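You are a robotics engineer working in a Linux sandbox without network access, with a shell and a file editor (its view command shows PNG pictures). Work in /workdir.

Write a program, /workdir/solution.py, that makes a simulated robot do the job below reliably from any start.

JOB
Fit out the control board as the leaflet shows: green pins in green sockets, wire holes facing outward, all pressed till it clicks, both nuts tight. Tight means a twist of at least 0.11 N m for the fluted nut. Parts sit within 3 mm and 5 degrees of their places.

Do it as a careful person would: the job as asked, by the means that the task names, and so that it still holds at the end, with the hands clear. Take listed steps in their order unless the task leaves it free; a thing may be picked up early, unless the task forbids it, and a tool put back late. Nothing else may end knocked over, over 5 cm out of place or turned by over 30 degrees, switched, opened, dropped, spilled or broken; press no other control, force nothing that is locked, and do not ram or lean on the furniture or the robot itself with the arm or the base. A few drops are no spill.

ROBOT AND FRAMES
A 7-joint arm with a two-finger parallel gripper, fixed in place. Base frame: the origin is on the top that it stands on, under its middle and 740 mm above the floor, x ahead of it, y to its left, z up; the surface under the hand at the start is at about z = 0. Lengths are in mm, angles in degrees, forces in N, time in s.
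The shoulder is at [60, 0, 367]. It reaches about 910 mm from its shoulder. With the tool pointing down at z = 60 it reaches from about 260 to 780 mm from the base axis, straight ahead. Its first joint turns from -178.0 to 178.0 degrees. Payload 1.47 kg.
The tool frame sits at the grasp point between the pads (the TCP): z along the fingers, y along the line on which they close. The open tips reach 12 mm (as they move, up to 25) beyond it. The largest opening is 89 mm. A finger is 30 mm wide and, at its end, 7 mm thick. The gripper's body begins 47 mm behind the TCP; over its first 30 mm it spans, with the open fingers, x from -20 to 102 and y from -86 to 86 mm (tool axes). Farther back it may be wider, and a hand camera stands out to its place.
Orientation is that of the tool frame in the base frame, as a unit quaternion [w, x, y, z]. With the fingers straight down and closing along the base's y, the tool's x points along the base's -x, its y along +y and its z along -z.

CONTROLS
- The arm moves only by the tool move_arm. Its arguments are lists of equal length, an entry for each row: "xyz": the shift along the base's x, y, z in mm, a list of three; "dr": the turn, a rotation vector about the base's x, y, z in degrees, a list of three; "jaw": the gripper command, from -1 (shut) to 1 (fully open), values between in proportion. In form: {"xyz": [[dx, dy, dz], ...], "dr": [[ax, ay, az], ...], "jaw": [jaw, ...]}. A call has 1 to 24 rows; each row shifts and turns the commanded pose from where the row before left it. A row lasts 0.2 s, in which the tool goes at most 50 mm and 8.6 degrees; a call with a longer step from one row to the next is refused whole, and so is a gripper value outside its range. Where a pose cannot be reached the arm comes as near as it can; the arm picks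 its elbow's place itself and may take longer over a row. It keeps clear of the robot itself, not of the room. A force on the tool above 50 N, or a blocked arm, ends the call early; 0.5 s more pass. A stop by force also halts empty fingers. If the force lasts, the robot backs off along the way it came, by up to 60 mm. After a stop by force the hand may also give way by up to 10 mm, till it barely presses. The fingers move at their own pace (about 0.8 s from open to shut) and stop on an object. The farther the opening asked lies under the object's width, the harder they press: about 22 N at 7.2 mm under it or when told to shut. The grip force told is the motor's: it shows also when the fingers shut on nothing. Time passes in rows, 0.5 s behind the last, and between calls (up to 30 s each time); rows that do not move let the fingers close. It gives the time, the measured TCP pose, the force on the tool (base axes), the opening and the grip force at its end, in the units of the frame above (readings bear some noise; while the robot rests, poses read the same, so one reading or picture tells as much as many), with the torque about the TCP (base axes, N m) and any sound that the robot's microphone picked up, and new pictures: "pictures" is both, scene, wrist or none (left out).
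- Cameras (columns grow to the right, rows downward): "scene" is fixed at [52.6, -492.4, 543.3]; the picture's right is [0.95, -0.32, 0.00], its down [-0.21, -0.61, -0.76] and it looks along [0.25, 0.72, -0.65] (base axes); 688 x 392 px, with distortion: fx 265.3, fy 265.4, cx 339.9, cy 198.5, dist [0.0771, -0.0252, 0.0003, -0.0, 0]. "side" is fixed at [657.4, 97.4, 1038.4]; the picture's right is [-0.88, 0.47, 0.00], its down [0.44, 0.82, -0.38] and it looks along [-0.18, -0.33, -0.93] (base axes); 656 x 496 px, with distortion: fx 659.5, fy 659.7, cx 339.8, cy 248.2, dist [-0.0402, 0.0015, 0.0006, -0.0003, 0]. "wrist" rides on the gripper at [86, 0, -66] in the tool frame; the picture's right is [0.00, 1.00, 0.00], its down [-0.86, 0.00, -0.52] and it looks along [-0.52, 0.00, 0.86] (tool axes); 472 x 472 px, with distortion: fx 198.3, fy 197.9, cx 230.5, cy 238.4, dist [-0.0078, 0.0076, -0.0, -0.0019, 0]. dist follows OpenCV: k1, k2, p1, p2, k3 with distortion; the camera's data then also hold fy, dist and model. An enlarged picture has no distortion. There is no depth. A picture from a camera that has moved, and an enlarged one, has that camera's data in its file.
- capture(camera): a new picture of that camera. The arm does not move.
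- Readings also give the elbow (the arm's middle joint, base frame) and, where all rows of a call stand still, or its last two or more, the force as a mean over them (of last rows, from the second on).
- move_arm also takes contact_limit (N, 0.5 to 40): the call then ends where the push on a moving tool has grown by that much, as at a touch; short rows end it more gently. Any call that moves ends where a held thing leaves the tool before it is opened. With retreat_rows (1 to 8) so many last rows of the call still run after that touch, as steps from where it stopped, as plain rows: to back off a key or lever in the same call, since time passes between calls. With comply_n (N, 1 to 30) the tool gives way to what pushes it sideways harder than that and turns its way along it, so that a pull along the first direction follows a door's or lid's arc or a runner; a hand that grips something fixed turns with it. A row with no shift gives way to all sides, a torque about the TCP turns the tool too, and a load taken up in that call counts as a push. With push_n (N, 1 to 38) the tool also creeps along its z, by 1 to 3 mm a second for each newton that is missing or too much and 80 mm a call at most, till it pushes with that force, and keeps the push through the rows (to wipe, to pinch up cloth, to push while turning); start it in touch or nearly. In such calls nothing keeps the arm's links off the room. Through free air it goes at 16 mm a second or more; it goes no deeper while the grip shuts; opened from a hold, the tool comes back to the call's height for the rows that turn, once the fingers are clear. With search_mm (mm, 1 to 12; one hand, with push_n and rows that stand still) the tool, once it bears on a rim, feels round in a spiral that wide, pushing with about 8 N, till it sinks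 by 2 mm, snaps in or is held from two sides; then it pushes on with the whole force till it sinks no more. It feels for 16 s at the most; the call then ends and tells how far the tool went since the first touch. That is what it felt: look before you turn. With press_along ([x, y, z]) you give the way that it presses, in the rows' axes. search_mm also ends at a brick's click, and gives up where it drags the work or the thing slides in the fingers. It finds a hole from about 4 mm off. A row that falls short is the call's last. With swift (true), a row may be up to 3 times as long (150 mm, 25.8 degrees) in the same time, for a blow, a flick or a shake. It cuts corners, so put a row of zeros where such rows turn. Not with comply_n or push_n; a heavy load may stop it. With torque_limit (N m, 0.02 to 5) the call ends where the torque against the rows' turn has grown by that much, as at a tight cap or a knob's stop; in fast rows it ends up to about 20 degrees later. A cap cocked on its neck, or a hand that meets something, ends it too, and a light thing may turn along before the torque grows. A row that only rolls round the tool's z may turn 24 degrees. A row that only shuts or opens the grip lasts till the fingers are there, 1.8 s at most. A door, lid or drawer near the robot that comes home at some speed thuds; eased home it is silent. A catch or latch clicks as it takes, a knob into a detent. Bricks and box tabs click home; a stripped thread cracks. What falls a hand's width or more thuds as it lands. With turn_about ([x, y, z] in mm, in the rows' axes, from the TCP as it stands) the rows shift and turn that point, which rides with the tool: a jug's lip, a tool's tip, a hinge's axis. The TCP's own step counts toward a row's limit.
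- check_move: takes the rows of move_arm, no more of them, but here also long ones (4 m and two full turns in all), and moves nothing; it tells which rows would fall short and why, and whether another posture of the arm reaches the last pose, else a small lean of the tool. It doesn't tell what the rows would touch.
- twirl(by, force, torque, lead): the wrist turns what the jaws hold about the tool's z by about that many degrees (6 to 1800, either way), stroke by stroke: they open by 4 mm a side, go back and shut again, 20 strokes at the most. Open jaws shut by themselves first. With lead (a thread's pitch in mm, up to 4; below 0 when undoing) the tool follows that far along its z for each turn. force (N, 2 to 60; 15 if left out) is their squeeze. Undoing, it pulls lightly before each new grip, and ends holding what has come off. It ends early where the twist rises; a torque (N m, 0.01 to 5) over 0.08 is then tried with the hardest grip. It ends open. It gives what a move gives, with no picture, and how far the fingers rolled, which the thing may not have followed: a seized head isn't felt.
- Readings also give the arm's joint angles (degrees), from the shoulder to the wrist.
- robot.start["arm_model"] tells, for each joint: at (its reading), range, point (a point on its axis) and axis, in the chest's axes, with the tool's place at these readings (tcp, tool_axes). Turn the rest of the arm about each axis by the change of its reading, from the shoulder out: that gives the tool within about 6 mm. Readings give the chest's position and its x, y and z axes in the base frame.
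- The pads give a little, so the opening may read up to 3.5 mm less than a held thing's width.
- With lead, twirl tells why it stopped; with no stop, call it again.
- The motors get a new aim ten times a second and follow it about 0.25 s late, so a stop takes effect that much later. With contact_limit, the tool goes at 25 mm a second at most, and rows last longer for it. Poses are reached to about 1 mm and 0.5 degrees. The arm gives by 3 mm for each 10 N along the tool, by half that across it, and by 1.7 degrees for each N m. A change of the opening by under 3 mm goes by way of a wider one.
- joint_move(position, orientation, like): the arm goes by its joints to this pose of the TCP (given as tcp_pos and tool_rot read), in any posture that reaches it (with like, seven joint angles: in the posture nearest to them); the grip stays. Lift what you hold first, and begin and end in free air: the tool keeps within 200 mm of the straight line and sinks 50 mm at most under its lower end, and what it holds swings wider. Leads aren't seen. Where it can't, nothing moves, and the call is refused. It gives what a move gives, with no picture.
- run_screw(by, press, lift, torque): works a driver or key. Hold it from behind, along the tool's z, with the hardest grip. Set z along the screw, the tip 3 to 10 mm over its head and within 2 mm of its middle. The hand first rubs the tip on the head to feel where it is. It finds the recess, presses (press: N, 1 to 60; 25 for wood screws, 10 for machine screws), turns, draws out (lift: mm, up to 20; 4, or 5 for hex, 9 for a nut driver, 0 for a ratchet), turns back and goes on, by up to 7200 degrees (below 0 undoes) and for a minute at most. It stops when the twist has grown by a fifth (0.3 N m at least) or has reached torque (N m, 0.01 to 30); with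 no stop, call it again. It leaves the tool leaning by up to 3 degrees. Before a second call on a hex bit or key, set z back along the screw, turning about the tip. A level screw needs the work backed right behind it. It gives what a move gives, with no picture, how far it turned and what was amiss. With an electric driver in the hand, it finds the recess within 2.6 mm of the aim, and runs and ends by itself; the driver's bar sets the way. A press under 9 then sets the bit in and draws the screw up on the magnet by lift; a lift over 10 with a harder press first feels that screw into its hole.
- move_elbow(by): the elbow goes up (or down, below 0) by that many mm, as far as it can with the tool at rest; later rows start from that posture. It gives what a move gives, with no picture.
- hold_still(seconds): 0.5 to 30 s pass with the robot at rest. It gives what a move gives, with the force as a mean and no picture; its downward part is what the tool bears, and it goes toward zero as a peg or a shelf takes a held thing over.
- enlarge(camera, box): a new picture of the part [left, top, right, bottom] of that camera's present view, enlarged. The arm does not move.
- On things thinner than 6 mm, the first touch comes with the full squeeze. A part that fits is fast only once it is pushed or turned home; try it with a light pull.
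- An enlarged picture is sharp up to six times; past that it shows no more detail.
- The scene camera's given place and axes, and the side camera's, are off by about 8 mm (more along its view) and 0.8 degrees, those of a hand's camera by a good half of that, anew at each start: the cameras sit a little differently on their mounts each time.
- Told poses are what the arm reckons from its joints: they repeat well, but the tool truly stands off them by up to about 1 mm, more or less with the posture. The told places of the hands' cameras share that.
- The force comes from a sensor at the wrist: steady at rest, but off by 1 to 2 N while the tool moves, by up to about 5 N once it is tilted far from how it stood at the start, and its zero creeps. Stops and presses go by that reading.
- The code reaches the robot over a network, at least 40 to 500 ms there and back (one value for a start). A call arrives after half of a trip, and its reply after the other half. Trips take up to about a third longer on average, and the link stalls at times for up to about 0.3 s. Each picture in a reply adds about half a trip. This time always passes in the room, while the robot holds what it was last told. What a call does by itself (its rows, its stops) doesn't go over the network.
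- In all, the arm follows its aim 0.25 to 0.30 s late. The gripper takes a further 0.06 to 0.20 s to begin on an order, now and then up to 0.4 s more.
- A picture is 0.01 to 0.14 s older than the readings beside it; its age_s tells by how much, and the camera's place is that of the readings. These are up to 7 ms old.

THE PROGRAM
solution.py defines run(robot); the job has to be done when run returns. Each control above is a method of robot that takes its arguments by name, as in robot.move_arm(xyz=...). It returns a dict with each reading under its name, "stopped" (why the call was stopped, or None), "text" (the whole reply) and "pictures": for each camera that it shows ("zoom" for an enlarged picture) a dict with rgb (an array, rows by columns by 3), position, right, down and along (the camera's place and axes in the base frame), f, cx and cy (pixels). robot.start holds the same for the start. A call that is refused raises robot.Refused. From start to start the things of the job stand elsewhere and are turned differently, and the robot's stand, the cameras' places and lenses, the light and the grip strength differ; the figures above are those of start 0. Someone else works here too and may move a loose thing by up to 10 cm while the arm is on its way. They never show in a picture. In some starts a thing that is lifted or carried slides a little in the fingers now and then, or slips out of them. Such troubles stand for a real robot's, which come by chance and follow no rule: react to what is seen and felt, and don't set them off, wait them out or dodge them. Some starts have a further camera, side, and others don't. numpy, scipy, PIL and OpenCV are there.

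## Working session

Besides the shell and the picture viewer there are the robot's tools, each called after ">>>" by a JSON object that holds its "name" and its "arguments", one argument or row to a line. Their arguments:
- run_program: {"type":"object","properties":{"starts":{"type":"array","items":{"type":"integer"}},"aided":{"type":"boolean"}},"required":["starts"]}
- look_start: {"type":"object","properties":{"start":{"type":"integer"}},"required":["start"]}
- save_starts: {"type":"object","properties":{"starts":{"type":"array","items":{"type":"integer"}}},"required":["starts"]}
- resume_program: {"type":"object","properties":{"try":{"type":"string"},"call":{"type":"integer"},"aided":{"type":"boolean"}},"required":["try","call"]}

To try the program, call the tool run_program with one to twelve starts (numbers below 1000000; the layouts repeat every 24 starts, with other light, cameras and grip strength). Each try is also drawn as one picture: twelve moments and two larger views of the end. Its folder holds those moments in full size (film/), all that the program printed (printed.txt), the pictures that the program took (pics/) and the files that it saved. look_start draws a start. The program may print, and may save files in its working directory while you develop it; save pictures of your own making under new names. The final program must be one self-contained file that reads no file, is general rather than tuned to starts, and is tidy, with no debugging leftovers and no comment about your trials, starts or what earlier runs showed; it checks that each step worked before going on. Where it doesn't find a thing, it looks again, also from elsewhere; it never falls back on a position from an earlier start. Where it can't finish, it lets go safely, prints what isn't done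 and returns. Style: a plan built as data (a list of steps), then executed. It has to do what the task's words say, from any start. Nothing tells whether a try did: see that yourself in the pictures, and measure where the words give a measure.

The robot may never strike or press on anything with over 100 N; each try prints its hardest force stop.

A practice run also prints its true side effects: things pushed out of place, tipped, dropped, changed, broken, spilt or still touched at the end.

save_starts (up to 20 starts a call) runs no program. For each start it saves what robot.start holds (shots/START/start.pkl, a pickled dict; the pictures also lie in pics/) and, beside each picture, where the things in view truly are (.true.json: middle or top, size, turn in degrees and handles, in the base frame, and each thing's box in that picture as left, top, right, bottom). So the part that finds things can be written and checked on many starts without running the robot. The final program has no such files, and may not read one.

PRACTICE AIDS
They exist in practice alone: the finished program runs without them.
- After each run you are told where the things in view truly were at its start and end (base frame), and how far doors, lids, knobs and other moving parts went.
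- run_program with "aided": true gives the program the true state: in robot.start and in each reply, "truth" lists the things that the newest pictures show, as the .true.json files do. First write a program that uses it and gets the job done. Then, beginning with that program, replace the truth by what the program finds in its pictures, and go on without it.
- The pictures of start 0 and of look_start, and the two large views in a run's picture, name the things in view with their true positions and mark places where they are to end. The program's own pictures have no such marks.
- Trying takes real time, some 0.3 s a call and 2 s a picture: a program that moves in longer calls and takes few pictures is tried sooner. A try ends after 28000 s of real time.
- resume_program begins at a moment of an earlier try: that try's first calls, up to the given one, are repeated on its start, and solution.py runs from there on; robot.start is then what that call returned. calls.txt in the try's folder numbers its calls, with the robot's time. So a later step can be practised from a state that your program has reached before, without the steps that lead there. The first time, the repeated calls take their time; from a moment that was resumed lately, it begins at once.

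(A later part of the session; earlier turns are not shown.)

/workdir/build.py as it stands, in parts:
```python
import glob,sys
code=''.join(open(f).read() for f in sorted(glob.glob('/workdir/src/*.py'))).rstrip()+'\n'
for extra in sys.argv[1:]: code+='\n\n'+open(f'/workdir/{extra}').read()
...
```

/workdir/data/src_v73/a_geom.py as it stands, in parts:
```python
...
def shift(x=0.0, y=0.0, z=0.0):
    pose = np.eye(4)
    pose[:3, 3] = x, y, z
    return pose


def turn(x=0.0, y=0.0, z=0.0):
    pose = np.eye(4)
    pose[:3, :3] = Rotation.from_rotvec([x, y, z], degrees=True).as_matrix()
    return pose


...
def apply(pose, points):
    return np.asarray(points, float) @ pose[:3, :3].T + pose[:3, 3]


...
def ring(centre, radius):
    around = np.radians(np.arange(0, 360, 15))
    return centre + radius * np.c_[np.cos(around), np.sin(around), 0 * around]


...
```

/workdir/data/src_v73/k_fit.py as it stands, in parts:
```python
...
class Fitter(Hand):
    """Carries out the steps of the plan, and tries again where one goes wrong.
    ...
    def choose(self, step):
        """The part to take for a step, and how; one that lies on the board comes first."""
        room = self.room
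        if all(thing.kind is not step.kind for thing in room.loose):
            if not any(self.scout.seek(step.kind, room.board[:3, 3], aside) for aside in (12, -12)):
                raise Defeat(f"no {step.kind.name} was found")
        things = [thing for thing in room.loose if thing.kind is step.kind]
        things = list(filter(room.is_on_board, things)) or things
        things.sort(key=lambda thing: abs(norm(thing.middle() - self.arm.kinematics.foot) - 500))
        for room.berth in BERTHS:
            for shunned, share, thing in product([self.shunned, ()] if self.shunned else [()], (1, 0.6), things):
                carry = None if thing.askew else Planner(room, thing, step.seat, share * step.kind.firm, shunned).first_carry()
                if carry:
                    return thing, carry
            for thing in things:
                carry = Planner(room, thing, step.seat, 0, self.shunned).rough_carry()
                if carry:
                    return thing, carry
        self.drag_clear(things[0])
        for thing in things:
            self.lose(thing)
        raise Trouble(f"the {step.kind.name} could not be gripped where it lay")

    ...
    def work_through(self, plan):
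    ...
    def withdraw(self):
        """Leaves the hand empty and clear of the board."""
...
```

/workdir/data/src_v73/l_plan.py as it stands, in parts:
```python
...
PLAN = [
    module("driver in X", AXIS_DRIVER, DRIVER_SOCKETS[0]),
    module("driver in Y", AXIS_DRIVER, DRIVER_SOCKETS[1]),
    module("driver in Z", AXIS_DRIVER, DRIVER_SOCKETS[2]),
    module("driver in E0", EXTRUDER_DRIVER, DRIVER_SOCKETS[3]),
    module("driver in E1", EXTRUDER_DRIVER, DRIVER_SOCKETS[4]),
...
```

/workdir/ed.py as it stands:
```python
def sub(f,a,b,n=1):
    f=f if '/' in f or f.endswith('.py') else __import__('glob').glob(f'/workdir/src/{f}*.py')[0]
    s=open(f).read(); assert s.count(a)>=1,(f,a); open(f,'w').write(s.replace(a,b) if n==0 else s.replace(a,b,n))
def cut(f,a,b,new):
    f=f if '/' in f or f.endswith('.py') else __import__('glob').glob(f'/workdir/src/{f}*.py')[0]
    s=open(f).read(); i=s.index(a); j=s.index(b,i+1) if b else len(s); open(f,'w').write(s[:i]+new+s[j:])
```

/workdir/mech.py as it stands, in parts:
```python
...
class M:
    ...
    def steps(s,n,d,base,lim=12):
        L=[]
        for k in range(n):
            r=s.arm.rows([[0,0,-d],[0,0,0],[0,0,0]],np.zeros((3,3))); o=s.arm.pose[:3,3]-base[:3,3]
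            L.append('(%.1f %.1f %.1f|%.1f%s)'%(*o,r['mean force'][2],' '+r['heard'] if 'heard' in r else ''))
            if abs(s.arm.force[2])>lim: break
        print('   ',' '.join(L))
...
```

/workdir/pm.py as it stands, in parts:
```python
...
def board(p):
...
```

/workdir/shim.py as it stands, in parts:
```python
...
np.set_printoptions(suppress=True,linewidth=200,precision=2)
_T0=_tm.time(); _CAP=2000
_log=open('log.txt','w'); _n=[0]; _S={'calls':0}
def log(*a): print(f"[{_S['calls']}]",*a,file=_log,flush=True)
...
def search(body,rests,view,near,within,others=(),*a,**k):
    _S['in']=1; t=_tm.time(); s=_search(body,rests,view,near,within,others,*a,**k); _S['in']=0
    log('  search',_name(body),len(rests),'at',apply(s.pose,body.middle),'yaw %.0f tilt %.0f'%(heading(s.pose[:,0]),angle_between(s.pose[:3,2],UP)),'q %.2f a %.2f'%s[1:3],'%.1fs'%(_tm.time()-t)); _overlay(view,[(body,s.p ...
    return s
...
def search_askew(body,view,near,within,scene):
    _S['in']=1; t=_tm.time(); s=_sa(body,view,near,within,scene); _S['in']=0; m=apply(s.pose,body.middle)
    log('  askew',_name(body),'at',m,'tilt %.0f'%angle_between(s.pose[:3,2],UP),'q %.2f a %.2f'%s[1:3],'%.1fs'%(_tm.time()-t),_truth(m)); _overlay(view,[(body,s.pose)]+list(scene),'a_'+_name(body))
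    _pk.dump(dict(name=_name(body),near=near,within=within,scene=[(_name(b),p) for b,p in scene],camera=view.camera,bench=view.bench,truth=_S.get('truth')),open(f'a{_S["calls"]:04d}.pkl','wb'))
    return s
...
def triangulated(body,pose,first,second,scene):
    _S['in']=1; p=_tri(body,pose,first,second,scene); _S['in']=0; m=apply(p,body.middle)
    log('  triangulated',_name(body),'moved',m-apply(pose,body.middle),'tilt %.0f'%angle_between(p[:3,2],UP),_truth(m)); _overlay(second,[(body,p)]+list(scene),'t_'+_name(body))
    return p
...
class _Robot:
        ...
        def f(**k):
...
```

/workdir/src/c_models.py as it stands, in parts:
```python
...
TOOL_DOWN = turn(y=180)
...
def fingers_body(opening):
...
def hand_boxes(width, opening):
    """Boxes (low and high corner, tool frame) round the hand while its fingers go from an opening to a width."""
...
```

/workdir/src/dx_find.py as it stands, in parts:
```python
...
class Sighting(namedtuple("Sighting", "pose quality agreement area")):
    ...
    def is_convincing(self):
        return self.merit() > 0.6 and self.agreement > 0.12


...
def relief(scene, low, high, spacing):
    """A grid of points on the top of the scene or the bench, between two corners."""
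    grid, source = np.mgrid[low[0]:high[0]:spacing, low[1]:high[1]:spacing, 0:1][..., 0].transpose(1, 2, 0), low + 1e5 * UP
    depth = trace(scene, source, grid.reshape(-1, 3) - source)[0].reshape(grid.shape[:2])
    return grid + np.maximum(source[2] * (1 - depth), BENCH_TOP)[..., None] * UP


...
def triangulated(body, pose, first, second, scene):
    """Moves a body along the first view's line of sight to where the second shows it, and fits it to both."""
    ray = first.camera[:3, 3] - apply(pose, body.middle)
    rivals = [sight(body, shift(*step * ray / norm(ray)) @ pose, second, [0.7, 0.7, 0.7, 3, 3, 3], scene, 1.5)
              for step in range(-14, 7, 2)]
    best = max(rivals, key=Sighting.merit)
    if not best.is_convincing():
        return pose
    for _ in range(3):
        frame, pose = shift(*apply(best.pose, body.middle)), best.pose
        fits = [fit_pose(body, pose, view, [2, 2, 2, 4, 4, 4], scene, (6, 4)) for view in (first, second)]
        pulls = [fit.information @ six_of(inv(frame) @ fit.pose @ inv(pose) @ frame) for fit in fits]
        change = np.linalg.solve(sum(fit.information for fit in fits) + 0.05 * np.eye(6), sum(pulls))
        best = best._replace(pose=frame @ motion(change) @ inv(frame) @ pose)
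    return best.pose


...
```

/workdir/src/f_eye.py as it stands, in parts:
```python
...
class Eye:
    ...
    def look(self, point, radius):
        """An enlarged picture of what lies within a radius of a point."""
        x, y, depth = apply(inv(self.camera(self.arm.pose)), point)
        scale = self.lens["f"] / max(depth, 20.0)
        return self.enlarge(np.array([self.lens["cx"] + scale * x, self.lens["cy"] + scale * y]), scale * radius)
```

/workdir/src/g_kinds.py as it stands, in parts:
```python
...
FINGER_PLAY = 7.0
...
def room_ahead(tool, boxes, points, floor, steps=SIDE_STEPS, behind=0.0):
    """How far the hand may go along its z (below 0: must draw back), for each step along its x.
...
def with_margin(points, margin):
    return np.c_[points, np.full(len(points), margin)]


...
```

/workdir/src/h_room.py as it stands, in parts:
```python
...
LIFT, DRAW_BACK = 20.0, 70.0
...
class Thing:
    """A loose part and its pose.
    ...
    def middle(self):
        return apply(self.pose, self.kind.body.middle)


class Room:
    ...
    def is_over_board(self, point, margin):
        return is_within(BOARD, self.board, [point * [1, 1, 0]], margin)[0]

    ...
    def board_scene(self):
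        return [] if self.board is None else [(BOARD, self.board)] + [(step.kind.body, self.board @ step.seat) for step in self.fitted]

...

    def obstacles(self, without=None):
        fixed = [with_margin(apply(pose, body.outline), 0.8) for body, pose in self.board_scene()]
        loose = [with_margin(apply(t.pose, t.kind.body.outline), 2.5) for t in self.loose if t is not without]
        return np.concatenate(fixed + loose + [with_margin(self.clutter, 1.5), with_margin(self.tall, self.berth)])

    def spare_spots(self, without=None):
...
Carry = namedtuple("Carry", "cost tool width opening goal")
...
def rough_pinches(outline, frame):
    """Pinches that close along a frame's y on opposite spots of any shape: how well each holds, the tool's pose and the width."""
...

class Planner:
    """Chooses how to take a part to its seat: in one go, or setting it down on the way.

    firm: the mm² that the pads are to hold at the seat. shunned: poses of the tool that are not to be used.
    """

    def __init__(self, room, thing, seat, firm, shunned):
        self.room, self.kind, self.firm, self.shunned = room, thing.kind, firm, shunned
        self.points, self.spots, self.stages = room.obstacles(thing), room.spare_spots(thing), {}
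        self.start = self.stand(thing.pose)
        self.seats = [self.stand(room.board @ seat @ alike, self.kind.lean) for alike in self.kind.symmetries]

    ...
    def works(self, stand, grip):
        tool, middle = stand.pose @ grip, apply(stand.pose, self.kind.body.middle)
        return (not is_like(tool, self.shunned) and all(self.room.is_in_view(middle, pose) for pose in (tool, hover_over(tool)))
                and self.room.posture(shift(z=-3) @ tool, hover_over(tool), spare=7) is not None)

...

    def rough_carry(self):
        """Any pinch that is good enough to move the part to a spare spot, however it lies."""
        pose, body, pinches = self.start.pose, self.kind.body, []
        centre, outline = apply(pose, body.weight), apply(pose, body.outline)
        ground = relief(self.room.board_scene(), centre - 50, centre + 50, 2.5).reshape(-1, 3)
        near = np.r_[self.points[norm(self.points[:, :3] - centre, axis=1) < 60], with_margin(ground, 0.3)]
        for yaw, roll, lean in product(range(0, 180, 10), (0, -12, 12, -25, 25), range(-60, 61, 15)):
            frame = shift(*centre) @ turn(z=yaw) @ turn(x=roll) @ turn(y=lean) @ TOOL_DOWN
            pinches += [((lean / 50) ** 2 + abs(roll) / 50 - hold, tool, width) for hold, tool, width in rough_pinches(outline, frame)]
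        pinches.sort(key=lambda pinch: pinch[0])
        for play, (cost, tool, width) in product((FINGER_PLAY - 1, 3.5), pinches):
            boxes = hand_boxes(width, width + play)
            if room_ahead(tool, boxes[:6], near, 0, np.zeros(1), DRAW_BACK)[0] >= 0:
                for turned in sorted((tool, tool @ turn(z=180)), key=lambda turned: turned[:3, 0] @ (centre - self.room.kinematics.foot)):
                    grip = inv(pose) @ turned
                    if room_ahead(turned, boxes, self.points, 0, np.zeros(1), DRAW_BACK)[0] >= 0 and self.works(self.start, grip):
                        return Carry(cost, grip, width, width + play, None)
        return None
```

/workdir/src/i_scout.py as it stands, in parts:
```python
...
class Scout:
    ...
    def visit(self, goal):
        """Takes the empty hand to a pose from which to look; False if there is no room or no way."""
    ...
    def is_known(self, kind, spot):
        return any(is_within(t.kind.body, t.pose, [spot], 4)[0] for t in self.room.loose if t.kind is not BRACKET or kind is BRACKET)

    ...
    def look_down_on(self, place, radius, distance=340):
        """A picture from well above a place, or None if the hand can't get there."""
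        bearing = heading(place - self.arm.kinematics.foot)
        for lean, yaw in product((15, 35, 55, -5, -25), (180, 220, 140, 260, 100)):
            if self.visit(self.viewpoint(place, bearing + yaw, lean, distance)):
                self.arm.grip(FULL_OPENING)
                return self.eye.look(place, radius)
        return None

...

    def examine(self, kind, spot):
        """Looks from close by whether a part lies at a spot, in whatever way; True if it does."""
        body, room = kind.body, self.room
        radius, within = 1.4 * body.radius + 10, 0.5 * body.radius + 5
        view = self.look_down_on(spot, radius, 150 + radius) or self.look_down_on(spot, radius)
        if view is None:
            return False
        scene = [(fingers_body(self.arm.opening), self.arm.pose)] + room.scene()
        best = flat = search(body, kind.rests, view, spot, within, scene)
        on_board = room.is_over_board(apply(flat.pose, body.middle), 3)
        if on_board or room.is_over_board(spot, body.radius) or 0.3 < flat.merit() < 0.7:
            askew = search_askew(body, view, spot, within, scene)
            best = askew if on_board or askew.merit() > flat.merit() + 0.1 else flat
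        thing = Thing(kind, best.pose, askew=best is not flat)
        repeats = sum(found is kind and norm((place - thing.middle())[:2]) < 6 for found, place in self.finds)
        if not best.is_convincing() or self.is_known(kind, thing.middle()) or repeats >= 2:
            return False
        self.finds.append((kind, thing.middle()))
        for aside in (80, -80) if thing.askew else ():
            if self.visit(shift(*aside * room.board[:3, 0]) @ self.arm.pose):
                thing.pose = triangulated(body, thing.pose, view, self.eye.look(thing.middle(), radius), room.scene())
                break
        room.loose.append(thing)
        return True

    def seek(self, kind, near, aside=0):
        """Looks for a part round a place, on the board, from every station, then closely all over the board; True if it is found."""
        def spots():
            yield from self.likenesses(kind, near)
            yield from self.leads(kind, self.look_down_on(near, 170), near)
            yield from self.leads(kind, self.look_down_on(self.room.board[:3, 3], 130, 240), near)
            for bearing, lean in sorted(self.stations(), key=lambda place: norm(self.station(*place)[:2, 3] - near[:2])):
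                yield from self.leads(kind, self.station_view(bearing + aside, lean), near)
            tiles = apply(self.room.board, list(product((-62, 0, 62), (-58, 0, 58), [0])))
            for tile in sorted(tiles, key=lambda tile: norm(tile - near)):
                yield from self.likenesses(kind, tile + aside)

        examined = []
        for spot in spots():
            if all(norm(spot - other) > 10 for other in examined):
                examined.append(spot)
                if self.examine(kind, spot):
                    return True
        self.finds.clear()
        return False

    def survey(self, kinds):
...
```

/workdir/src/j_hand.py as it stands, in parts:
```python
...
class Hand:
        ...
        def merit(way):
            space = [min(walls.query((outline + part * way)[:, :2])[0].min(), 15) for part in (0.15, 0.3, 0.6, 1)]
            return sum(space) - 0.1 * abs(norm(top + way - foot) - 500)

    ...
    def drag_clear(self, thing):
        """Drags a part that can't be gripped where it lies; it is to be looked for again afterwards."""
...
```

```bash
cd /workdir && cat > tmp/e.py <<'EOF'
import sys; sys.path.insert(0,'/workdir')
from ed import *
sub('i_scout','product((15, 35, 55, -5, -25), (180, 220, 140, 260, 100)):','product((15, 35, 55, -5, -25), (180, 220, 140, 260, 100, 300, 60, 0)):')
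cut('i_scout','    def examine(self, kind, spot):','    def seek(self','''    def second_look(self, body, pose, first, radius):
        """A body's pose as found from the first view and one beside it; None if that one doesn't bear it out."""
        for aside in ring(0, 80)[[0, 12, 6, 18]] @ self.room.board[:3, :3].T:
            if self.visit(shift(*aside) @ self.arm.pose):
                return triangulated(body, pose, first, self.eye.look(apply(pose, body.middle), radius), self.room.scene())
        return pose

    def examine(self, kind, spot):
        """Looks from close by whether a part lies at a spot, in whatever way; True if it does."""
        body, room = kind.body, self.room
        radius, within = 1.4 * body.radius + 10, 0.5 * body.radius + 5
        view = self.look_down_on(spot, radius, 150 + radius) or self.look_down_on(spot, radius)
        if view is None:
            return False
        scene = [(fingers_body(self.arm.opening), self.arm.pose)] + room.scene()
        best = flat = search(body, kind.rests, view, spot, within, scene)
        on_board, cluttered = room.is_over_board(apply(flat.pose, body.middle), 3), len(room.clutter_round(spot, 25)) > 10
        if on_board or cluttered or room.is_over_board(spot, body.radius) or 0.3 < flat.merit() < 0.7:
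            askew = search_askew(body, view, spot, within, scene)
            best = askew if on_board or askew.merit() > flat.merit() + 0.1 else flat
        thing = Thing(kind, best.pose, askew=best is not flat)
        repeats = sum(found is kind and norm((place - thing.middle())[:2]) < 6 for found, place in self.finds)
        if not best.is_convincing() or self.is_known(kind, thing.middle()) or repeats >= 2:
            return False
        self.finds.append((kind, thing.middle()))
        if thing.askew or cluttered:
            pose = self.second_look(body, thing.pose, view, radius)
            if pose is None and thing.askew and not on_board and best.merit() < 0.75:
                return False
            if pose is not None and (thing.askew or apply(pose, body.middle)[2] > thing.middle()[2] + 2):
                thing.pose, thing.askew = pose, True
        room.loose.append(thing)
        return True

''')
sub('dx_find','''and fits it to both."""''','''and fits it to both; or gives None."""''')
sub('dx_find','for step in range(-14, 7, 2)]','for step in range(-14, 13, 2)]')
sub('dx_find','''    if not best.is_convincing():
        return pose
''','''    if not best.is_convincing():
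        return None
''')
sub('h_room','''    def obstacles(self, without=None):
''','''    def clutter_round(self, place, radius):
        return self.clutter[norm((self.clutter - place)[:, :2], axis=1) < radius]

    def obstacles(self, without=None, clutter_top=np.inf):
''')
sub('h_room','''        return np.concatenate(fixed + loose + [with_margin(self.clutter, 1.5), with_margin(self.tall, self.berth)])
''','''        clutter = np.minimum(self.clutter, [np.inf, np.inf, clutter_top])
        return np.concatenate(fixed + loose + [with_margin(clutter, 1.5), with_margin(self.tall, self.berth)])
''')
sub('h_room','''        self.room, self.kind, self.firm, self.shunned = room, thing.kind, firm, shunned
''','''        self.room, self.thing, self.kind, self.firm, self.shunned = room, thing, thing.kind, firm, shunned
''')
cut('h_room','    def rough_carry(self):',None,'''    def rough_carry(self):
        """Any pinch that is good enough to move the part to a spare spot, however it lies.

        Where it rests on clutter, the fingers may go down as far as the part does, best where there is least of that.
        """
        pose, body, pinches = self.start.pose, self.kind.body, []
        centre, outline = apply(pose, body.weight), apply(pose, body.outline)
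        points = self.room.obstacles(self.thing, outline[:, 2].min() - 2) if self.thing.askew else self.points
        clutter, ground = self.room.clutter_round(centre, 60), relief(self.room.board_scene(), centre - 50, centre + 50, 2.5)
        near = np.r_[points[norm(points[:, :3] - centre, axis=1) < 60], with_margin(ground.reshape(-1, 3), 0.3)]
        for yaw, roll, lean in product(range(0, 180, 10), (0, -12, 12, -25, 25), range(-60, 61, 15)):
            frame = shift(*centre) @ turn(z=yaw) @ turn(x=roll) @ turn(y=lean) @ TOOL_DOWN
            pinches += [((lean / 50) ** 2 + abs(roll) / 50 + 0.08 * crowding(tool, width, clutter) - hold, tool, width)
                        for hold, tool, width in rough_pinches(outline, frame)]
        pinches.sort(key=lambda pinch: pinch[0])
        for play, (cost, tool, width) in product((FINGER_PLAY - 1, 3.5), pinches):
            boxes = hand_boxes(width, width + play)
            if room_ahead(tool, boxes[:6], near, 0, np.zeros(1), DRAW_BACK)[0] >= 0:
                for turned in sorted((tool, tool @ turn(z=180)), key=lambda turned: turned[:3, 0] @ (centre - self.room.kinematics.foot)):
                    grip = inv(pose) @ turned
                    if room_ahead(turned, boxes, points, 0, np.zeros(1), DRAW_BACK)[0] >= 0 and self.works(self.start, grip):
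                        return Carry(cost, grip, width, width + play, None)
        return None


''')
sub('h_room','''class Planner:
''','''def crowding(tool, width, points):
    """How many points lie under or close beside the fingertips of a pinch."""
    x, y, _ = apply(inv(tool), points).T
    return np.count_nonzero((np.abs(x) < 16) & (np.abs(np.abs(y) - width / 2 - 8) < 8))


class Planner:
''')
sub('k_fit','''        self.drag_clear(things[0])
''','''        if self.effort[step] > 2:
            self.drag_clear(things[0])
''')
sub('shim.py','''_S['in']=0; m=apply(p,body.middle)
    log('  triangulated\'''','''_S['in']=0
    if p is None: log('  triangulated NONE'); return p
    m=apply(p,body.middle)
    log('  triangulated\'''')
EOF
python3 tmp/e.py; cat > t_z.py <<'EOF'
def run(robot):
    robot=_Robot(robot); f=Fitter(robot); t=_tm.time()
    cfg=eval(open('/workdir/steps.txt').read()); key=int(round(robot.start['tcp_pos'][0])); print('key',key)
    try:
        f.scout.survey([s.kind for s in PLAN])
        f.work_through([PLAN[k] for k in cfg.get(key,cfg[None])])
    except (Trouble,Defeat) as e: print('NOT DONE',e)
    f.withdraw(); print('real %.0f'%(_tm.time()-t))
EOF
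sed -i 's/_CAP=2000/_CAP=520/' shim.py; echo "{None:[5,6,8]}" > steps.txt; python3 build.py shim.py t_z.py; (cd tmp; python3 -c "
import sys; sys.path.insert(0,'..'); import solution"); tail -c 300 src/h_room.py | cat -A | tail -4
```

```text
                        return Carry(cost, grip, width, width + play, None)$
        return None$
$
$
```

```bash
cd /workdir && ls && cat build.py && cat steps.txt && cat t_z.py && cat shim.py && wc -l src/*
```

```text
__pycache__
ba.py
build.py
collect.py
data
dev.py
e1.py
e2.py
e3.py
e4.py
ed.py
lg.py
lib.py
log.txt
m.jpg
m.png
mech.py
mont.py
o1.txt
o2.txt
ortho.py
pics
pm.py
rp.py
runs
shim.py
shots
solution.py
src
start0
steps.txt
t_a.py
t_ask.py
t_ask2.py
t_ask3.py
t_ask4.py
t_b.py
t_board.py
t_board2.py
t_br.py
t_cal.py
t_cal2.py
t_col.py
t_end.py
t_err.py
t_find.py
t_ins.py
t_k.py
t_load.py
t_map.py
t_marks.py
t_near.py
t_near2.py
t_pics.py
t_plan.py
t_rel.py
t_rel2.py
t_rest.py
t_rough.py
t_seat.py
t_slide.py
t_stat.py
t_steps.py
t_stereo.py
t_survey.py
t_sv.py
t_walls.py
t_world.py
t_x.py
t_y.py
t_z.py
tmp
import glob,sys
code=''.join(open(f).read() for f in sorted(glob.glob('/workdir/src/*.py'))).rstrip()+'\n'
for extra in sys.argv[1:]: code+='\n\n'+open(f'/workdir/{extra}').read()
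open('/workdir/solution.py','w').write(code)
{None:[5,6,8]}
def run(robot):
    robot=_Robot(robot); f=Fitter(robot); t=_tm.time()
    cfg=eval(open('/workdir/steps.txt').read()); key=int(round(robot.start['tcp_pos'][0])); print('key',key)
    try:
        f.scout.survey([s.kind for s in PLAN])
        f.work_through([PLAN[k] for k in cfg.get(key,cfg[None])])
    except (Trouble,Defeat) as e: print('NOT DONE',e)
    f.withdraw(); print('real %.0f'%(_tm.time()-t))
# ---- dev shim
import pickle as _pk, time as _tm, os as _os, traceback as _tb
np.set_printoptions(suppress=True,linewidth=200,precision=2)
_T0=_tm.time(); _CAP=520
_log=open('log.txt','w'); _n=[0]; _S={'calls':0}
def log(*a): print(f"[{_S['calls']}]",*a,file=_log,flush=True)
def _overlay(view,scene,name):
    rgb=np.clip((view.image-0.05)*view.bench,0,255); im=(255*(rgb[:,:,::-1]/255.)**0.75).astype(np.uint8).copy()
    b,p=scene[0]; e=visible_edges(b,p,list(scene[1:]),view,step=4)
    for u in e.pixels: cv2.circle(im,tuple(np.round(u).astype(int).tolist()),0,(0,255,255),-1)
    cv2.imwrite(f'v{_S["calls"]:04d}_{name}.jpg',im)
def _name(body):
    for k,v in globals().items():
        if isinstance(v,Kind) and v.body is body: return k
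    return 'BOARD' if body is BOARD else 'FINGERS'
_sight=sight; _search=search
def sight(body,pose,view,leeway,others=(),*a,**k):
    s=_sight(body,pose,view,leeway,others,*a,**k); _S['view']=view
    if not _S.get('in'):
        import sys; fr=sys._getframe(1); me=fr.f_locals.get('self'); arm=getattr(me,'arm',None)
        with open('sights.pkl','ab') as fh: _pk.dump(dict(call=_S['calls'],who=fr.f_code.co_name,name=_name(body),prior=pose,pose=s.pose,q=s.quality,a=s.agreement,leeway=leeway,camera=view.camera,bench=view.bench,tool=arm and arm.pose,opening=arm and arm.opening),fh)
        log('  sight',_name(body),'d',apply(s.pose,body.middle)-apply(pose,body.middle),six_of(s.pose@inv(pose))[3:],'q %.2f a %.2f'%s[1:3]); _overlay(view,[(body,s.pose)]+list(others),_name(body))
    return s
def search(body,rests,view,near,within,others=(),*a,**k):
    _S['in']=1; t=_tm.time(); s=_search(body,rests,view,near,within,others,*a,**k); _S['in']=0
    log('  search',_name(body),len(rests),'at',apply(s.pose,body.middle),'yaw %.0f tilt %.0f'%(heading(s.pose[:,0]),angle_between(s.pose[:3,2],UP)),'q %.2f a %.2f'%s[1:3],'%.1fs'%(_tm.time()-t)); _overlay(view,[(body,s.pose)]+list(others),'s_'+_name(body))
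    return s
_sa=search_askew
def search_askew(body,view,near,within,scene):
    _S['in']=1; t=_tm.time(); s=_sa(body,view,near,within,scene); _S['in']=0; m=apply(s.pose,body.middle)
    log('  askew',_name(body),'at',m,'tilt %.0f'%angle_between(s.pose[:3,2],UP),'q %.2f a %.2f'%s[1:3],'%.1fs'%(_tm.time()-t),_truth(m)); _overlay(view,[(body,s.pose)]+list(scene),'a_'+_name(body))
    _pk.dump(dict(name=_name(body),near=near,within=within,scene=[(_name(b),p) for b,p in scene],camera=view.camera,bench=view.bench,truth=_S.get('truth')),open(f'a{_S["calls"]:04d}.pkl','wb'))
    return s
_tri=triangulated
def triangulated(body,pose,first,second,scene):
    _S['in']=1; p=_tri(body,pose,first,second,scene); _S['in']=0
    if p is None: log('  triangulated NONE'); return p
    m=apply(p,body.middle)
    log('  triangulated',_name(body),'moved',m-apply(pose,body.middle),'tilt %.0f'%angle_between(p[:3,2],UP),_truth(m)); _overlay(second,[(body,p)]+list(scene),'t_'+_name(body))
    return p
_slide_of=slide_of
def slide_of(marks,view,tool):
    t=_tm.time(); m,g=_slide_of(marks,view,tool); c=marks.points.mean(0)
    log('  slide',apply(m,c)-c,'pitch %.1f gain %.3f n %d %.1fs'%(six_of(m)[4],g,len(marks.points),_tm.time()-t))
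    rgb=np.clip((view.image-0.05)*view.bench,0,255); im=(255*(rgb[:,:,::-1]/255.)**0.75).astype(np.uint8).copy()
    for u in view.project(apply(tool,marks.points)): cv2.circle(im,tuple(np.round(u).astype(int).tolist()),0,(0,255,255),-1)
    for u in view.project(apply(tool@m,marks.points)): cv2.circle(im,tuple(np.round(u).astype(int).tolist()),0,(255,0,255),-1)
    cv2.imwrite(f'v{_S["calls"]:04d}_slide.jpg',im)
    _pk.dump(dict(points=marks.points,normals=marks.normals,camera=view.camera,f=view.f,centre=view.centre,bench=view.bench,tool=tool,truth=_S.get('truth')),open(f's{_S["calls"]:04d}.pkl','wb'))
    return m,g
class _Robot:
    def __init__(s,r): s.r=r; s.start=r.start; s.Refused=r.Refused
    def __getattr__(s,n):
        def f(**k):
            _S['calls']+=1
            if _tm.time()-_T0>_CAP and not _S.get('over'): _S['over']=1; raise Defeat('DEV TIME CAP')
            try: r=getattr(s.r,n)(**k)
            except s.Refused as e: log(n,'REFUSED',str(e)[:200]); raise
            if 'truth' in r and n=='enlarge': _S['truth']=r['truth']
            if n=='enlarge' and not _S.get('k'): _S['k']=1; log('enlarge keys',list(r))
            if n=='enlarge' and any(w in r['text'] for w in ('heard','snap','thud')): log('enlarge HEARD',r['text'][:300])
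            if n!='enlarge':
                o={a:b for a,b in k.items() if a not in('xyz','dr','jaw','position','orientation','like')}
                extra={a:b for a,b in r.items() if a not in s.start and a not in('truth','mean force','stops so far') and not a.startswith('stopped') and not a.startswith('joints allow')}
                log(n,len(k.get('xyz',[])) or '',o or '','t',r['time'],r['tcp_pos'],'F',r['contact_force'],'w',r['gripper_width'],r['gripper_force'],'j',(str(np.round(r['joint angles']).astype(int))+(' DEV %.0f'%np.abs(np.array(r['joint angles'])-k['like']).max() if np.abs(np.array(r['joint angles'])-k['like']).max()>25 else '')) if n=='joint_move' else '',(r['stopped'] or '').replace('the force on the tool changed by as much as was asked','TOUCH').split('; the commanded')[0][:140],extra or '','')
            return r
        return f
def _trace(cls,name,fmt):
    f=getattr(cls,name)
    def g(s,*a,**k):
        t=_tm.time()
        try: r=f(s,*a,**k)
        except Trouble as e: log('!!',name,'TROUBLE',e); raise
        log('--',name,fmt(s,a,r),'%.0fs'%(_tm.time()-t)); return r
    setattr(cls,name,g)
def _truth(p):
    T=_S.get('truth')
    if not T: return ''
    L=T if isinstance(T,list) else T.get('things',[])
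    if not L: return ''
    t=min(L,key=lambda t:norm(np.array(t['centre'])-p)); return f"TRUE {t['name']} d {np.array(t['centre'])-p} yaw {t['yaw']} tilt {t['tilt']}"
if 'Fitter' in globals():
    _ln=lambda T:'%.0f'%angle_between(T[:3,2],-UP)
    _hp=lambda s:apply(s.arm.pose@s.hold.pose,s.hold.body.middle)
    _trace(Fitter,'choose',lambda s,a,r:f"{a[0].name}: at {r[0].middle()} lean {_ln(r[0].pose@r[1].tool)}/{r[1].goal and _ln(r[1].goal.pose@r[1].tool)} w {r[1].width:.1f} cost {r[1].cost:.1f} {'ROUGH' if r[1].goal is None else ('STAGE' if r[1].goal.pose is r[1].goal.rest else 'TIP') if r[1].goal.onward else ''}")
    _trace(Hand,'close_on',lambda s,a,r:f"vs plan {six_of(s.hold.pose@a[1].tool)} marks {len(s.hold.marks.points)} z {a[0].pose[2,3]:.1f} {_truth(_hp(s))}")
    _trace(Hand,'check_hold',lambda s,a,r:f"{'SLID '+str(apply(s.hold.pose,s.hold.body.middle)-apply(s.hold.taken,s.hold.body.middle))+str(six_of(s.hold.pose@inv(s.hold.taken))[3:]) if r else ''} {_truth(_hp(s))}")
    def _flip(s,a,r):
        t=a[0]
        if len(t.kind.symmetries)>1: return _truth(t.middle())
        _S['in']=1; m=[sight(t.kind.body,t.pose@turn(z=y),_S['view'],AT_REST,s.scene(t),2) for y in (0,180)]; _S['in']=0
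        return 'flip q %.2f/%.2f a %.2f/%.2f'%(m[0][1],m[1][1],m[0][2],m[1][2])+' yaw %.0f '%heading(t.pose[:,0])+_truth(t.middle())
    _trace(Hand,'look_again',_flip)
    _trace(Fitter,'line_up',lambda s,a,r:f"home {r:.1f}")
    _trace(Hand,'set_down',lambda s,a,r:"")
    _trace(Fitter,'standing_in',lambda s,a,r:f"{r is not None}")
    _trace(Hand,'lay_aside',lambda s,a,r:"")
    _trace(Hand,'drag_clear',lambda s,a,r:f"{a[0].middle()}")
    _trace(Scout,'leads',lambda s,a,r:f"{a[0].name} {[x.round() for x in r]}")
    _trace(Scout,'likenesses',lambda s,a,r:f"{a[0].name} {[x.round() for x in r]}")
    _trace(Scout,'examine',lambda s,a,r:f"{r} {_truth(a[1])}")
    def _hs(s,a,r):
        st,t=a; out=f"{r:.1f}"
        if len(st.kind.symmetries)==1:
            _S['in']=1; m=[sight(st.kind.body,s.room.board@st.seat@turn(z=y),_S['view'],[0.3,0.3,2,1,1,3],s.scene(t)) for y in (0,180)]; _S['in']=0
            out+=' flip q %.2f/%.2f a %.2f/%.2f'%(m[0][1],m[1][1],m[0][2],m[1][2])
        return out+' '+_truth(apply(s.room.board@st.seat,st.kind.body.middle))
    _trace(Fitter,'gap_seen',_hs)
    _trace(Fitter,'recover',lambda s,a,r:"")
    _trace(Scout,'seek',lambda s,a,r:f'{a[0].name} {r}')
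    _trace(Scout,'survey',lambda s,a,r:f"{len(s.room.loose)} parts, err {six_of(s.eye.error)} drift {s.eye.drift}")
    _trace(Fitter,'attempt',lambda s,a,r:"DONE "+a[0].name)
    _way=Scout.way_to
    def _wt(s,goal,joints,load):
        r=_way(s,goal,joints,load)
        if r is None:
            log('NO WAY from',s.arm.joints,'to',joints); room=s.room
            _pk.dump(dict(goal=goal,joints=joints,load=load,at=s.arm.joints,pose=s.arm.pose,opening=s.arm.opening,board=room.board,loose=[(_name(t.kind.body),t.pose) for t in room.loose],fitted=[x.name for x in room.fitted]),open(f'noway{_S["calls"]}.pkl','wb'))
        return r
    Scout.way_to=_wt
    _survey=Scout.survey
    def _sv(s,kinds):
        _survey(s,kinds); room=s.room
        _pk.dump(dict(error=s.eye.error,drift=s.eye.drift,mount=s.eye.mount,records=s.eye.records,bench=s.eye.bench,board=room.board,loose=[(_name(t.kind.body),t.pose) for t in room.loose],tall=room.tall,clutter=room.clutter,bare=room.bare,bearing=s.bearing,start={k:v for k,v in s.arm.robot.start.items() if k!='pictures'}),open('world.pkl','wb'))
    Scout.survey=_sv
if 'run' in globals():
    _run=run
    def run(robot):
        t=_tm.time()
        try: _run(_Robot(robot))
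        finally: print('real %.0f s'%(_tm.time()-t))
    74 src/a_geom.py
    29 src/b_colour.py
    69 src/b_shape.py
   122 src/c_models.py
   157 src/d_vision.py
   214 src/dx_find.py
   157 src/e_arm.py
    87 src/f_eye.py
   112 src/g_kinds.py
   298 src/h_room.py
   362 src/i_scout.py
   280 src/j_hand.py
   325 src/k_fit.py
    49 src/l_plan.py
  2335 total
```

```bash
cd /workdir && diff -ru data/src_v73 src
```

```text
diff -ru data/src_v73/dx_find.py src/dx_find.py
--- data/src_v73/dx_find.py	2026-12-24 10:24:40.348450791 +0000
+++ src/dx_find.py	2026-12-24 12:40:34.537779987 +0000
@@ -155,13 +155,13 @@
 
 
 def triangulated(body, pose, first, second, scene):
-    """Moves a body along the first view's line of sight to where the second shows it, and fits it to both."""
+    """Moves a body along the first view's line of sight to where the second shows it, and fits it to both; or gives None."""
     ray = first.camera[:3, 3] - apply(pose, body.middle)
     rivals = [sight(body, shift(*step * ray / norm(ray)) @ pose, second, [0.7, 0.7, 0.7, 3, 3, 3], scene, 1.5)
-              for step in range(-14, 7, 2)]
+              for step in range(-14, 13, 2)]
     best = max(rivals, key=Sighting.merit)
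     if not best.is_convincing():
-        return pose
+        return None
     for _ in range(3):
         frame, pose = shift(*apply(best.pose, body.middle)), best.pose
         fits = [fit_pose(body, pose, view, [2, 2, 2, 4, 4, 4], scene, (6, 4)) for view in (first, second)]
diff -ru data/src_v73/h_room.py src/h_room.py
--- data/src_v73/h_room.py	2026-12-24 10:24:40.348497471 +0000
+++ src/h_room.py	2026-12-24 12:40:34.539102328 +0000
@@ -66,10 +66,14 @@
     def scene(self, without=None):
         return self.board_scene() + [(thing.kind.body, thing.pose) for thing in self.loose if thing is not without]
 
-    def obstacles(self, without=None):
+    def clutter_round(self, place, radius):
+        return self.clutter[norm((self.clutter - place)[:, :2], axis=1) < radius]
+
+    def obstacles(self, without=None, clutter_top=np.inf):
         fixed = [with_margin(apply(pose, body.outline), 0.8) for body, pose in self.board_scene()]
         loose = [with_margin(apply(t.pose, t.kind.body.outline), 2.5) for t in self.loose if t is not without]
-        return np.concatenate(fixed + loose + [with_margin(self.clutter, 1.5), with_margin(self.tall, self.berth)])
+        clutter = np.minimum(self.clutter, [np.inf, np.inf, clutter_top])
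+        return np.concatenate(fixed + loose + [with_margin(clutter, 1.5), with_margin(self.tall, self.berth)])
 
     def spare_spots(self, without=None):
         """A few roomy places within easy reach, where a part can be set down."""
@@ -191,6 +195,12 @@
                     yield hold - 4 * skew, frame @ shift(side, (low + high) / 2, depth - tip_reach(high - low)), high - low
 
 
+def crowding(tool, width, points):
+    """How many points lie under or close beside the fingertips of a pinch."""
+    x, y, _ = apply(inv(tool), points).T
+    return np.count_nonzero((np.abs(x) < 16) & (np.abs(np.abs(y) - width / 2 - 8) < 8))
+
+
 class Planner:
     """Chooses how to take a part to its seat: in one go, or setting it down on the way.
 
@@ -198,7 +208,7 @@
     """
 
     def __init__(self, room, thing, seat, firm, shunned):
-        self.room, self.kind, self.firm, self.shunned = room, thing.kind, firm, shunned
+        self.room, self.thing, self.kind, self.firm, self.shunned = room, thing, thing.kind, firm, shunned
         self.points, self.spots, self.stages = room.obstacles(thing), room.spare_spots(thing), {}
         self.start = self.stand(thing.pose)
         self.seats = [self.stand(room.board @ seat @ alike, self.kind.lean) for alike in self.kind.symmetries]
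@@ -262,21 +272,26 @@
         return self.next_carry(self.start, int(np.argmin(gaps)) + 2)
 
     def rough_carry(self):
-        """Any pinch that is good enough to move the part to a spare spot, however it lies."""
+        """Any pinch that is good enough to move the part to a spare spot, however it lies.
+
+        Where it rests on clutter, the fingers may go down as far as the part does, best where there is least of that.
+        """
         pose, body, pinches = self.start.pose, self.kind.body, []
         centre, outline = apply(pose, body.weight), apply(pose, body.outline)
-        ground = relief(self.room.board_scene(), centre - 50, centre + 50, 2.5).reshape(-1, 3)
-        near = np.r_[self.points[norm(self.points[:, :3] - centre, axis=1) < 60], with_margin(ground, 0.3)]
+        points = self.room.obstacles(self.thing, outline[:, 2].min() - 2) if self.thing.askew else self.points
+        clutter, ground = self.room.clutter_round(centre, 60), relief(self.room.board_scene(), centre - 50, centre + 50, 2.5)
+        near = np.r_[points[norm(points[:, :3] - centre, axis=1) < 60], with_margin(ground.reshape(-1, 3), 0.3)]
         for yaw, roll, lean in product(range(0, 180, 10), (0, -12, 12, -25, 25), range(-60, 61, 15)):
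             frame = shift(*centre) @ turn(z=yaw) @ turn(x=roll) @ turn(y=lean) @ TOOL_DOWN
-            pinches += [((lean / 50) ** 2 + abs(roll) / 50 - hold, tool, width) for hold, tool, width in rough_pinches(outline, frame)]
+            pinches += [((lean / 50) ** 2 + abs(roll) / 50 + 0.08 * crowding(tool, width, clutter) - hold, tool, width)
+                        for hold, tool, width in rough_pinches(outline, frame)]
         pinches.sort(key=lambda pinch: pinch[0])
         for play, (cost, tool, width) in product((FINGER_PLAY - 1, 3.5), pinches):
             boxes = hand_boxes(width, width + play)
             if room_ahead(tool, boxes[:6], near, 0, np.zeros(1), DRAW_BACK)[0] >= 0:
                 for turned in sorted((tool, tool @ turn(z=180)), key=lambda turned: turned[:3, 0] @ (centre - self.room.kinematics.foot)):
                     grip = inv(pose) @ turned
-                    if room_ahead(turned, boxes, self.points, 0, np.zeros(1), DRAW_BACK)[0] >= 0 and self.works(self.start, grip):
+                    if room_ahead(turned, boxes, points, 0, np.zeros(1), DRAW_BACK)[0] >= 0 and self.works(self.start, grip):
                         return Carry(cost, grip, width, width + play, None)
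         return None
 
diff -ru data/src_v73/i_scout.py src/i_scout.py
--- data/src_v73/i_scout.py	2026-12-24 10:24:40.348576201 +0000
+++ src/i_scout.py	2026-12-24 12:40:34.535426685 +0000
@@ -240,7 +240,7 @@
     def look_down_on(self, place, radius, distance=340):
         """A picture from well above a place, or None if the hand can't get there."""
         bearing = heading(place - self.arm.kinematics.foot)
-        for lean, yaw in product((15, 35, 55, -5, -25), (180, 220, 140, 260, 100)):
+        for lean, yaw in product((15, 35, 55, -5, -25), (180, 220, 140, 260, 100, 300, 60, 0)):
             if self.visit(self.viewpoint(place, bearing + yaw, lean, distance)):
                 self.arm.grip(FULL_OPENING)
                 return self.eye.look(place, radius)
@@ -286,6 +286,13 @@
         sighting = search_askew(kind.body, view, place, 35, [(fingers_body(self.arm.opening), self.arm.pose)] + self.room.scene())
         return [apply(sighting.pose, kind.body.middle)] if sighting.merit() > 0.4 else []
 
+    def second_look(self, body, pose, first, radius):
+        """A body's pose as found from the first view and one beside it; None if that one doesn't bear it out."""
+        for aside in ring(0, 80)[[0, 12, 6, 18]] @ self.room.board[:3, :3].T:
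+            if self.visit(shift(*aside) @ self.arm.pose):
+                return triangulated(body, pose, first, self.eye.look(apply(pose, body.middle), radius), self.room.scene())
+        return pose
+
     def examine(self, kind, spot):
         """Looks from close by whether a part lies at a spot, in whatever way; True if it does."""
         body, room = kind.body, self.room
@@ -295,8 +302,8 @@
             return False
         scene = [(fingers_body(self.arm.opening), self.arm.pose)] + room.scene()
         best = flat = search(body, kind.rests, view, spot, within, scene)
-        on_board = room.is_over_board(apply(flat.pose, body.middle), 3)
-        if on_board or room.is_over_board(spot, body.radius) or 0.3 < flat.merit() < 0.7:
+        on_board, cluttered = room.is_over_board(apply(flat.pose, body.middle), 3), len(room.clutter_round(spot, 25)) > 10
+        if on_board or cluttered or room.is_over_board(spot, body.radius) or 0.3 < flat.merit() < 0.7:
             askew = search_askew(body, view, spot, within, scene)
             best = askew if on_board or askew.merit() > flat.merit() + 0.1 else flat
         thing = Thing(kind, best.pose, askew=best is not flat)
@@ -304,10 +311,12 @@
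         if not best.is_convincing() or self.is_known(kind, thing.middle()) or repeats >= 2:
             return False
         self.finds.append((kind, thing.middle()))
-        for aside in (80, -80) if thing.askew else ():
-            if self.visit(shift(*aside * room.board[:3, 0]) @ self.arm.pose):
-                thing.pose = triangulated(body, thing.pose, view, self.eye.look(thing.middle(), radius), room.scene())
-                break
+        if thing.askew or cluttered:
+            pose = self.second_look(body, thing.pose, view, radius)
+            if pose is None and thing.askew and not on_board and best.merit() < 0.75:
+                return False
+            if pose is not None and (thing.askew or apply(pose, body.middle)[2] > thing.middle()[2] + 2):
+                thing.pose, thing.askew = pose, True
         room.loose.append(thing)
         return True
 
diff -ru data/src_v73/k_fit.py src/k_fit.py
--- data/src_v73/k_fit.py	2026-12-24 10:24:40.348534471 +0000
+++ src/k_fit.py	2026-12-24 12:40:34.539423078 +0000
@@ -222,7 +222,8 @@
                 carry = Planner(room, thing, step.seat, 0, self.shunned).rough_carry()
                 if carry:
                     return thing, carry
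-        self.drag_clear(things[0])
+        if self.effort[step] > 2:
+            self.drag_clear(things[0])
         for thing in things:
             self.lose(thing)
         raise Trouble(f"the {step.kind.name} could not be gripped where it lay")
```

```bash
cd /workdir && python3 build.py shim.py t_z.py && python3 -c "import solution"
```

```text
(no output)
```

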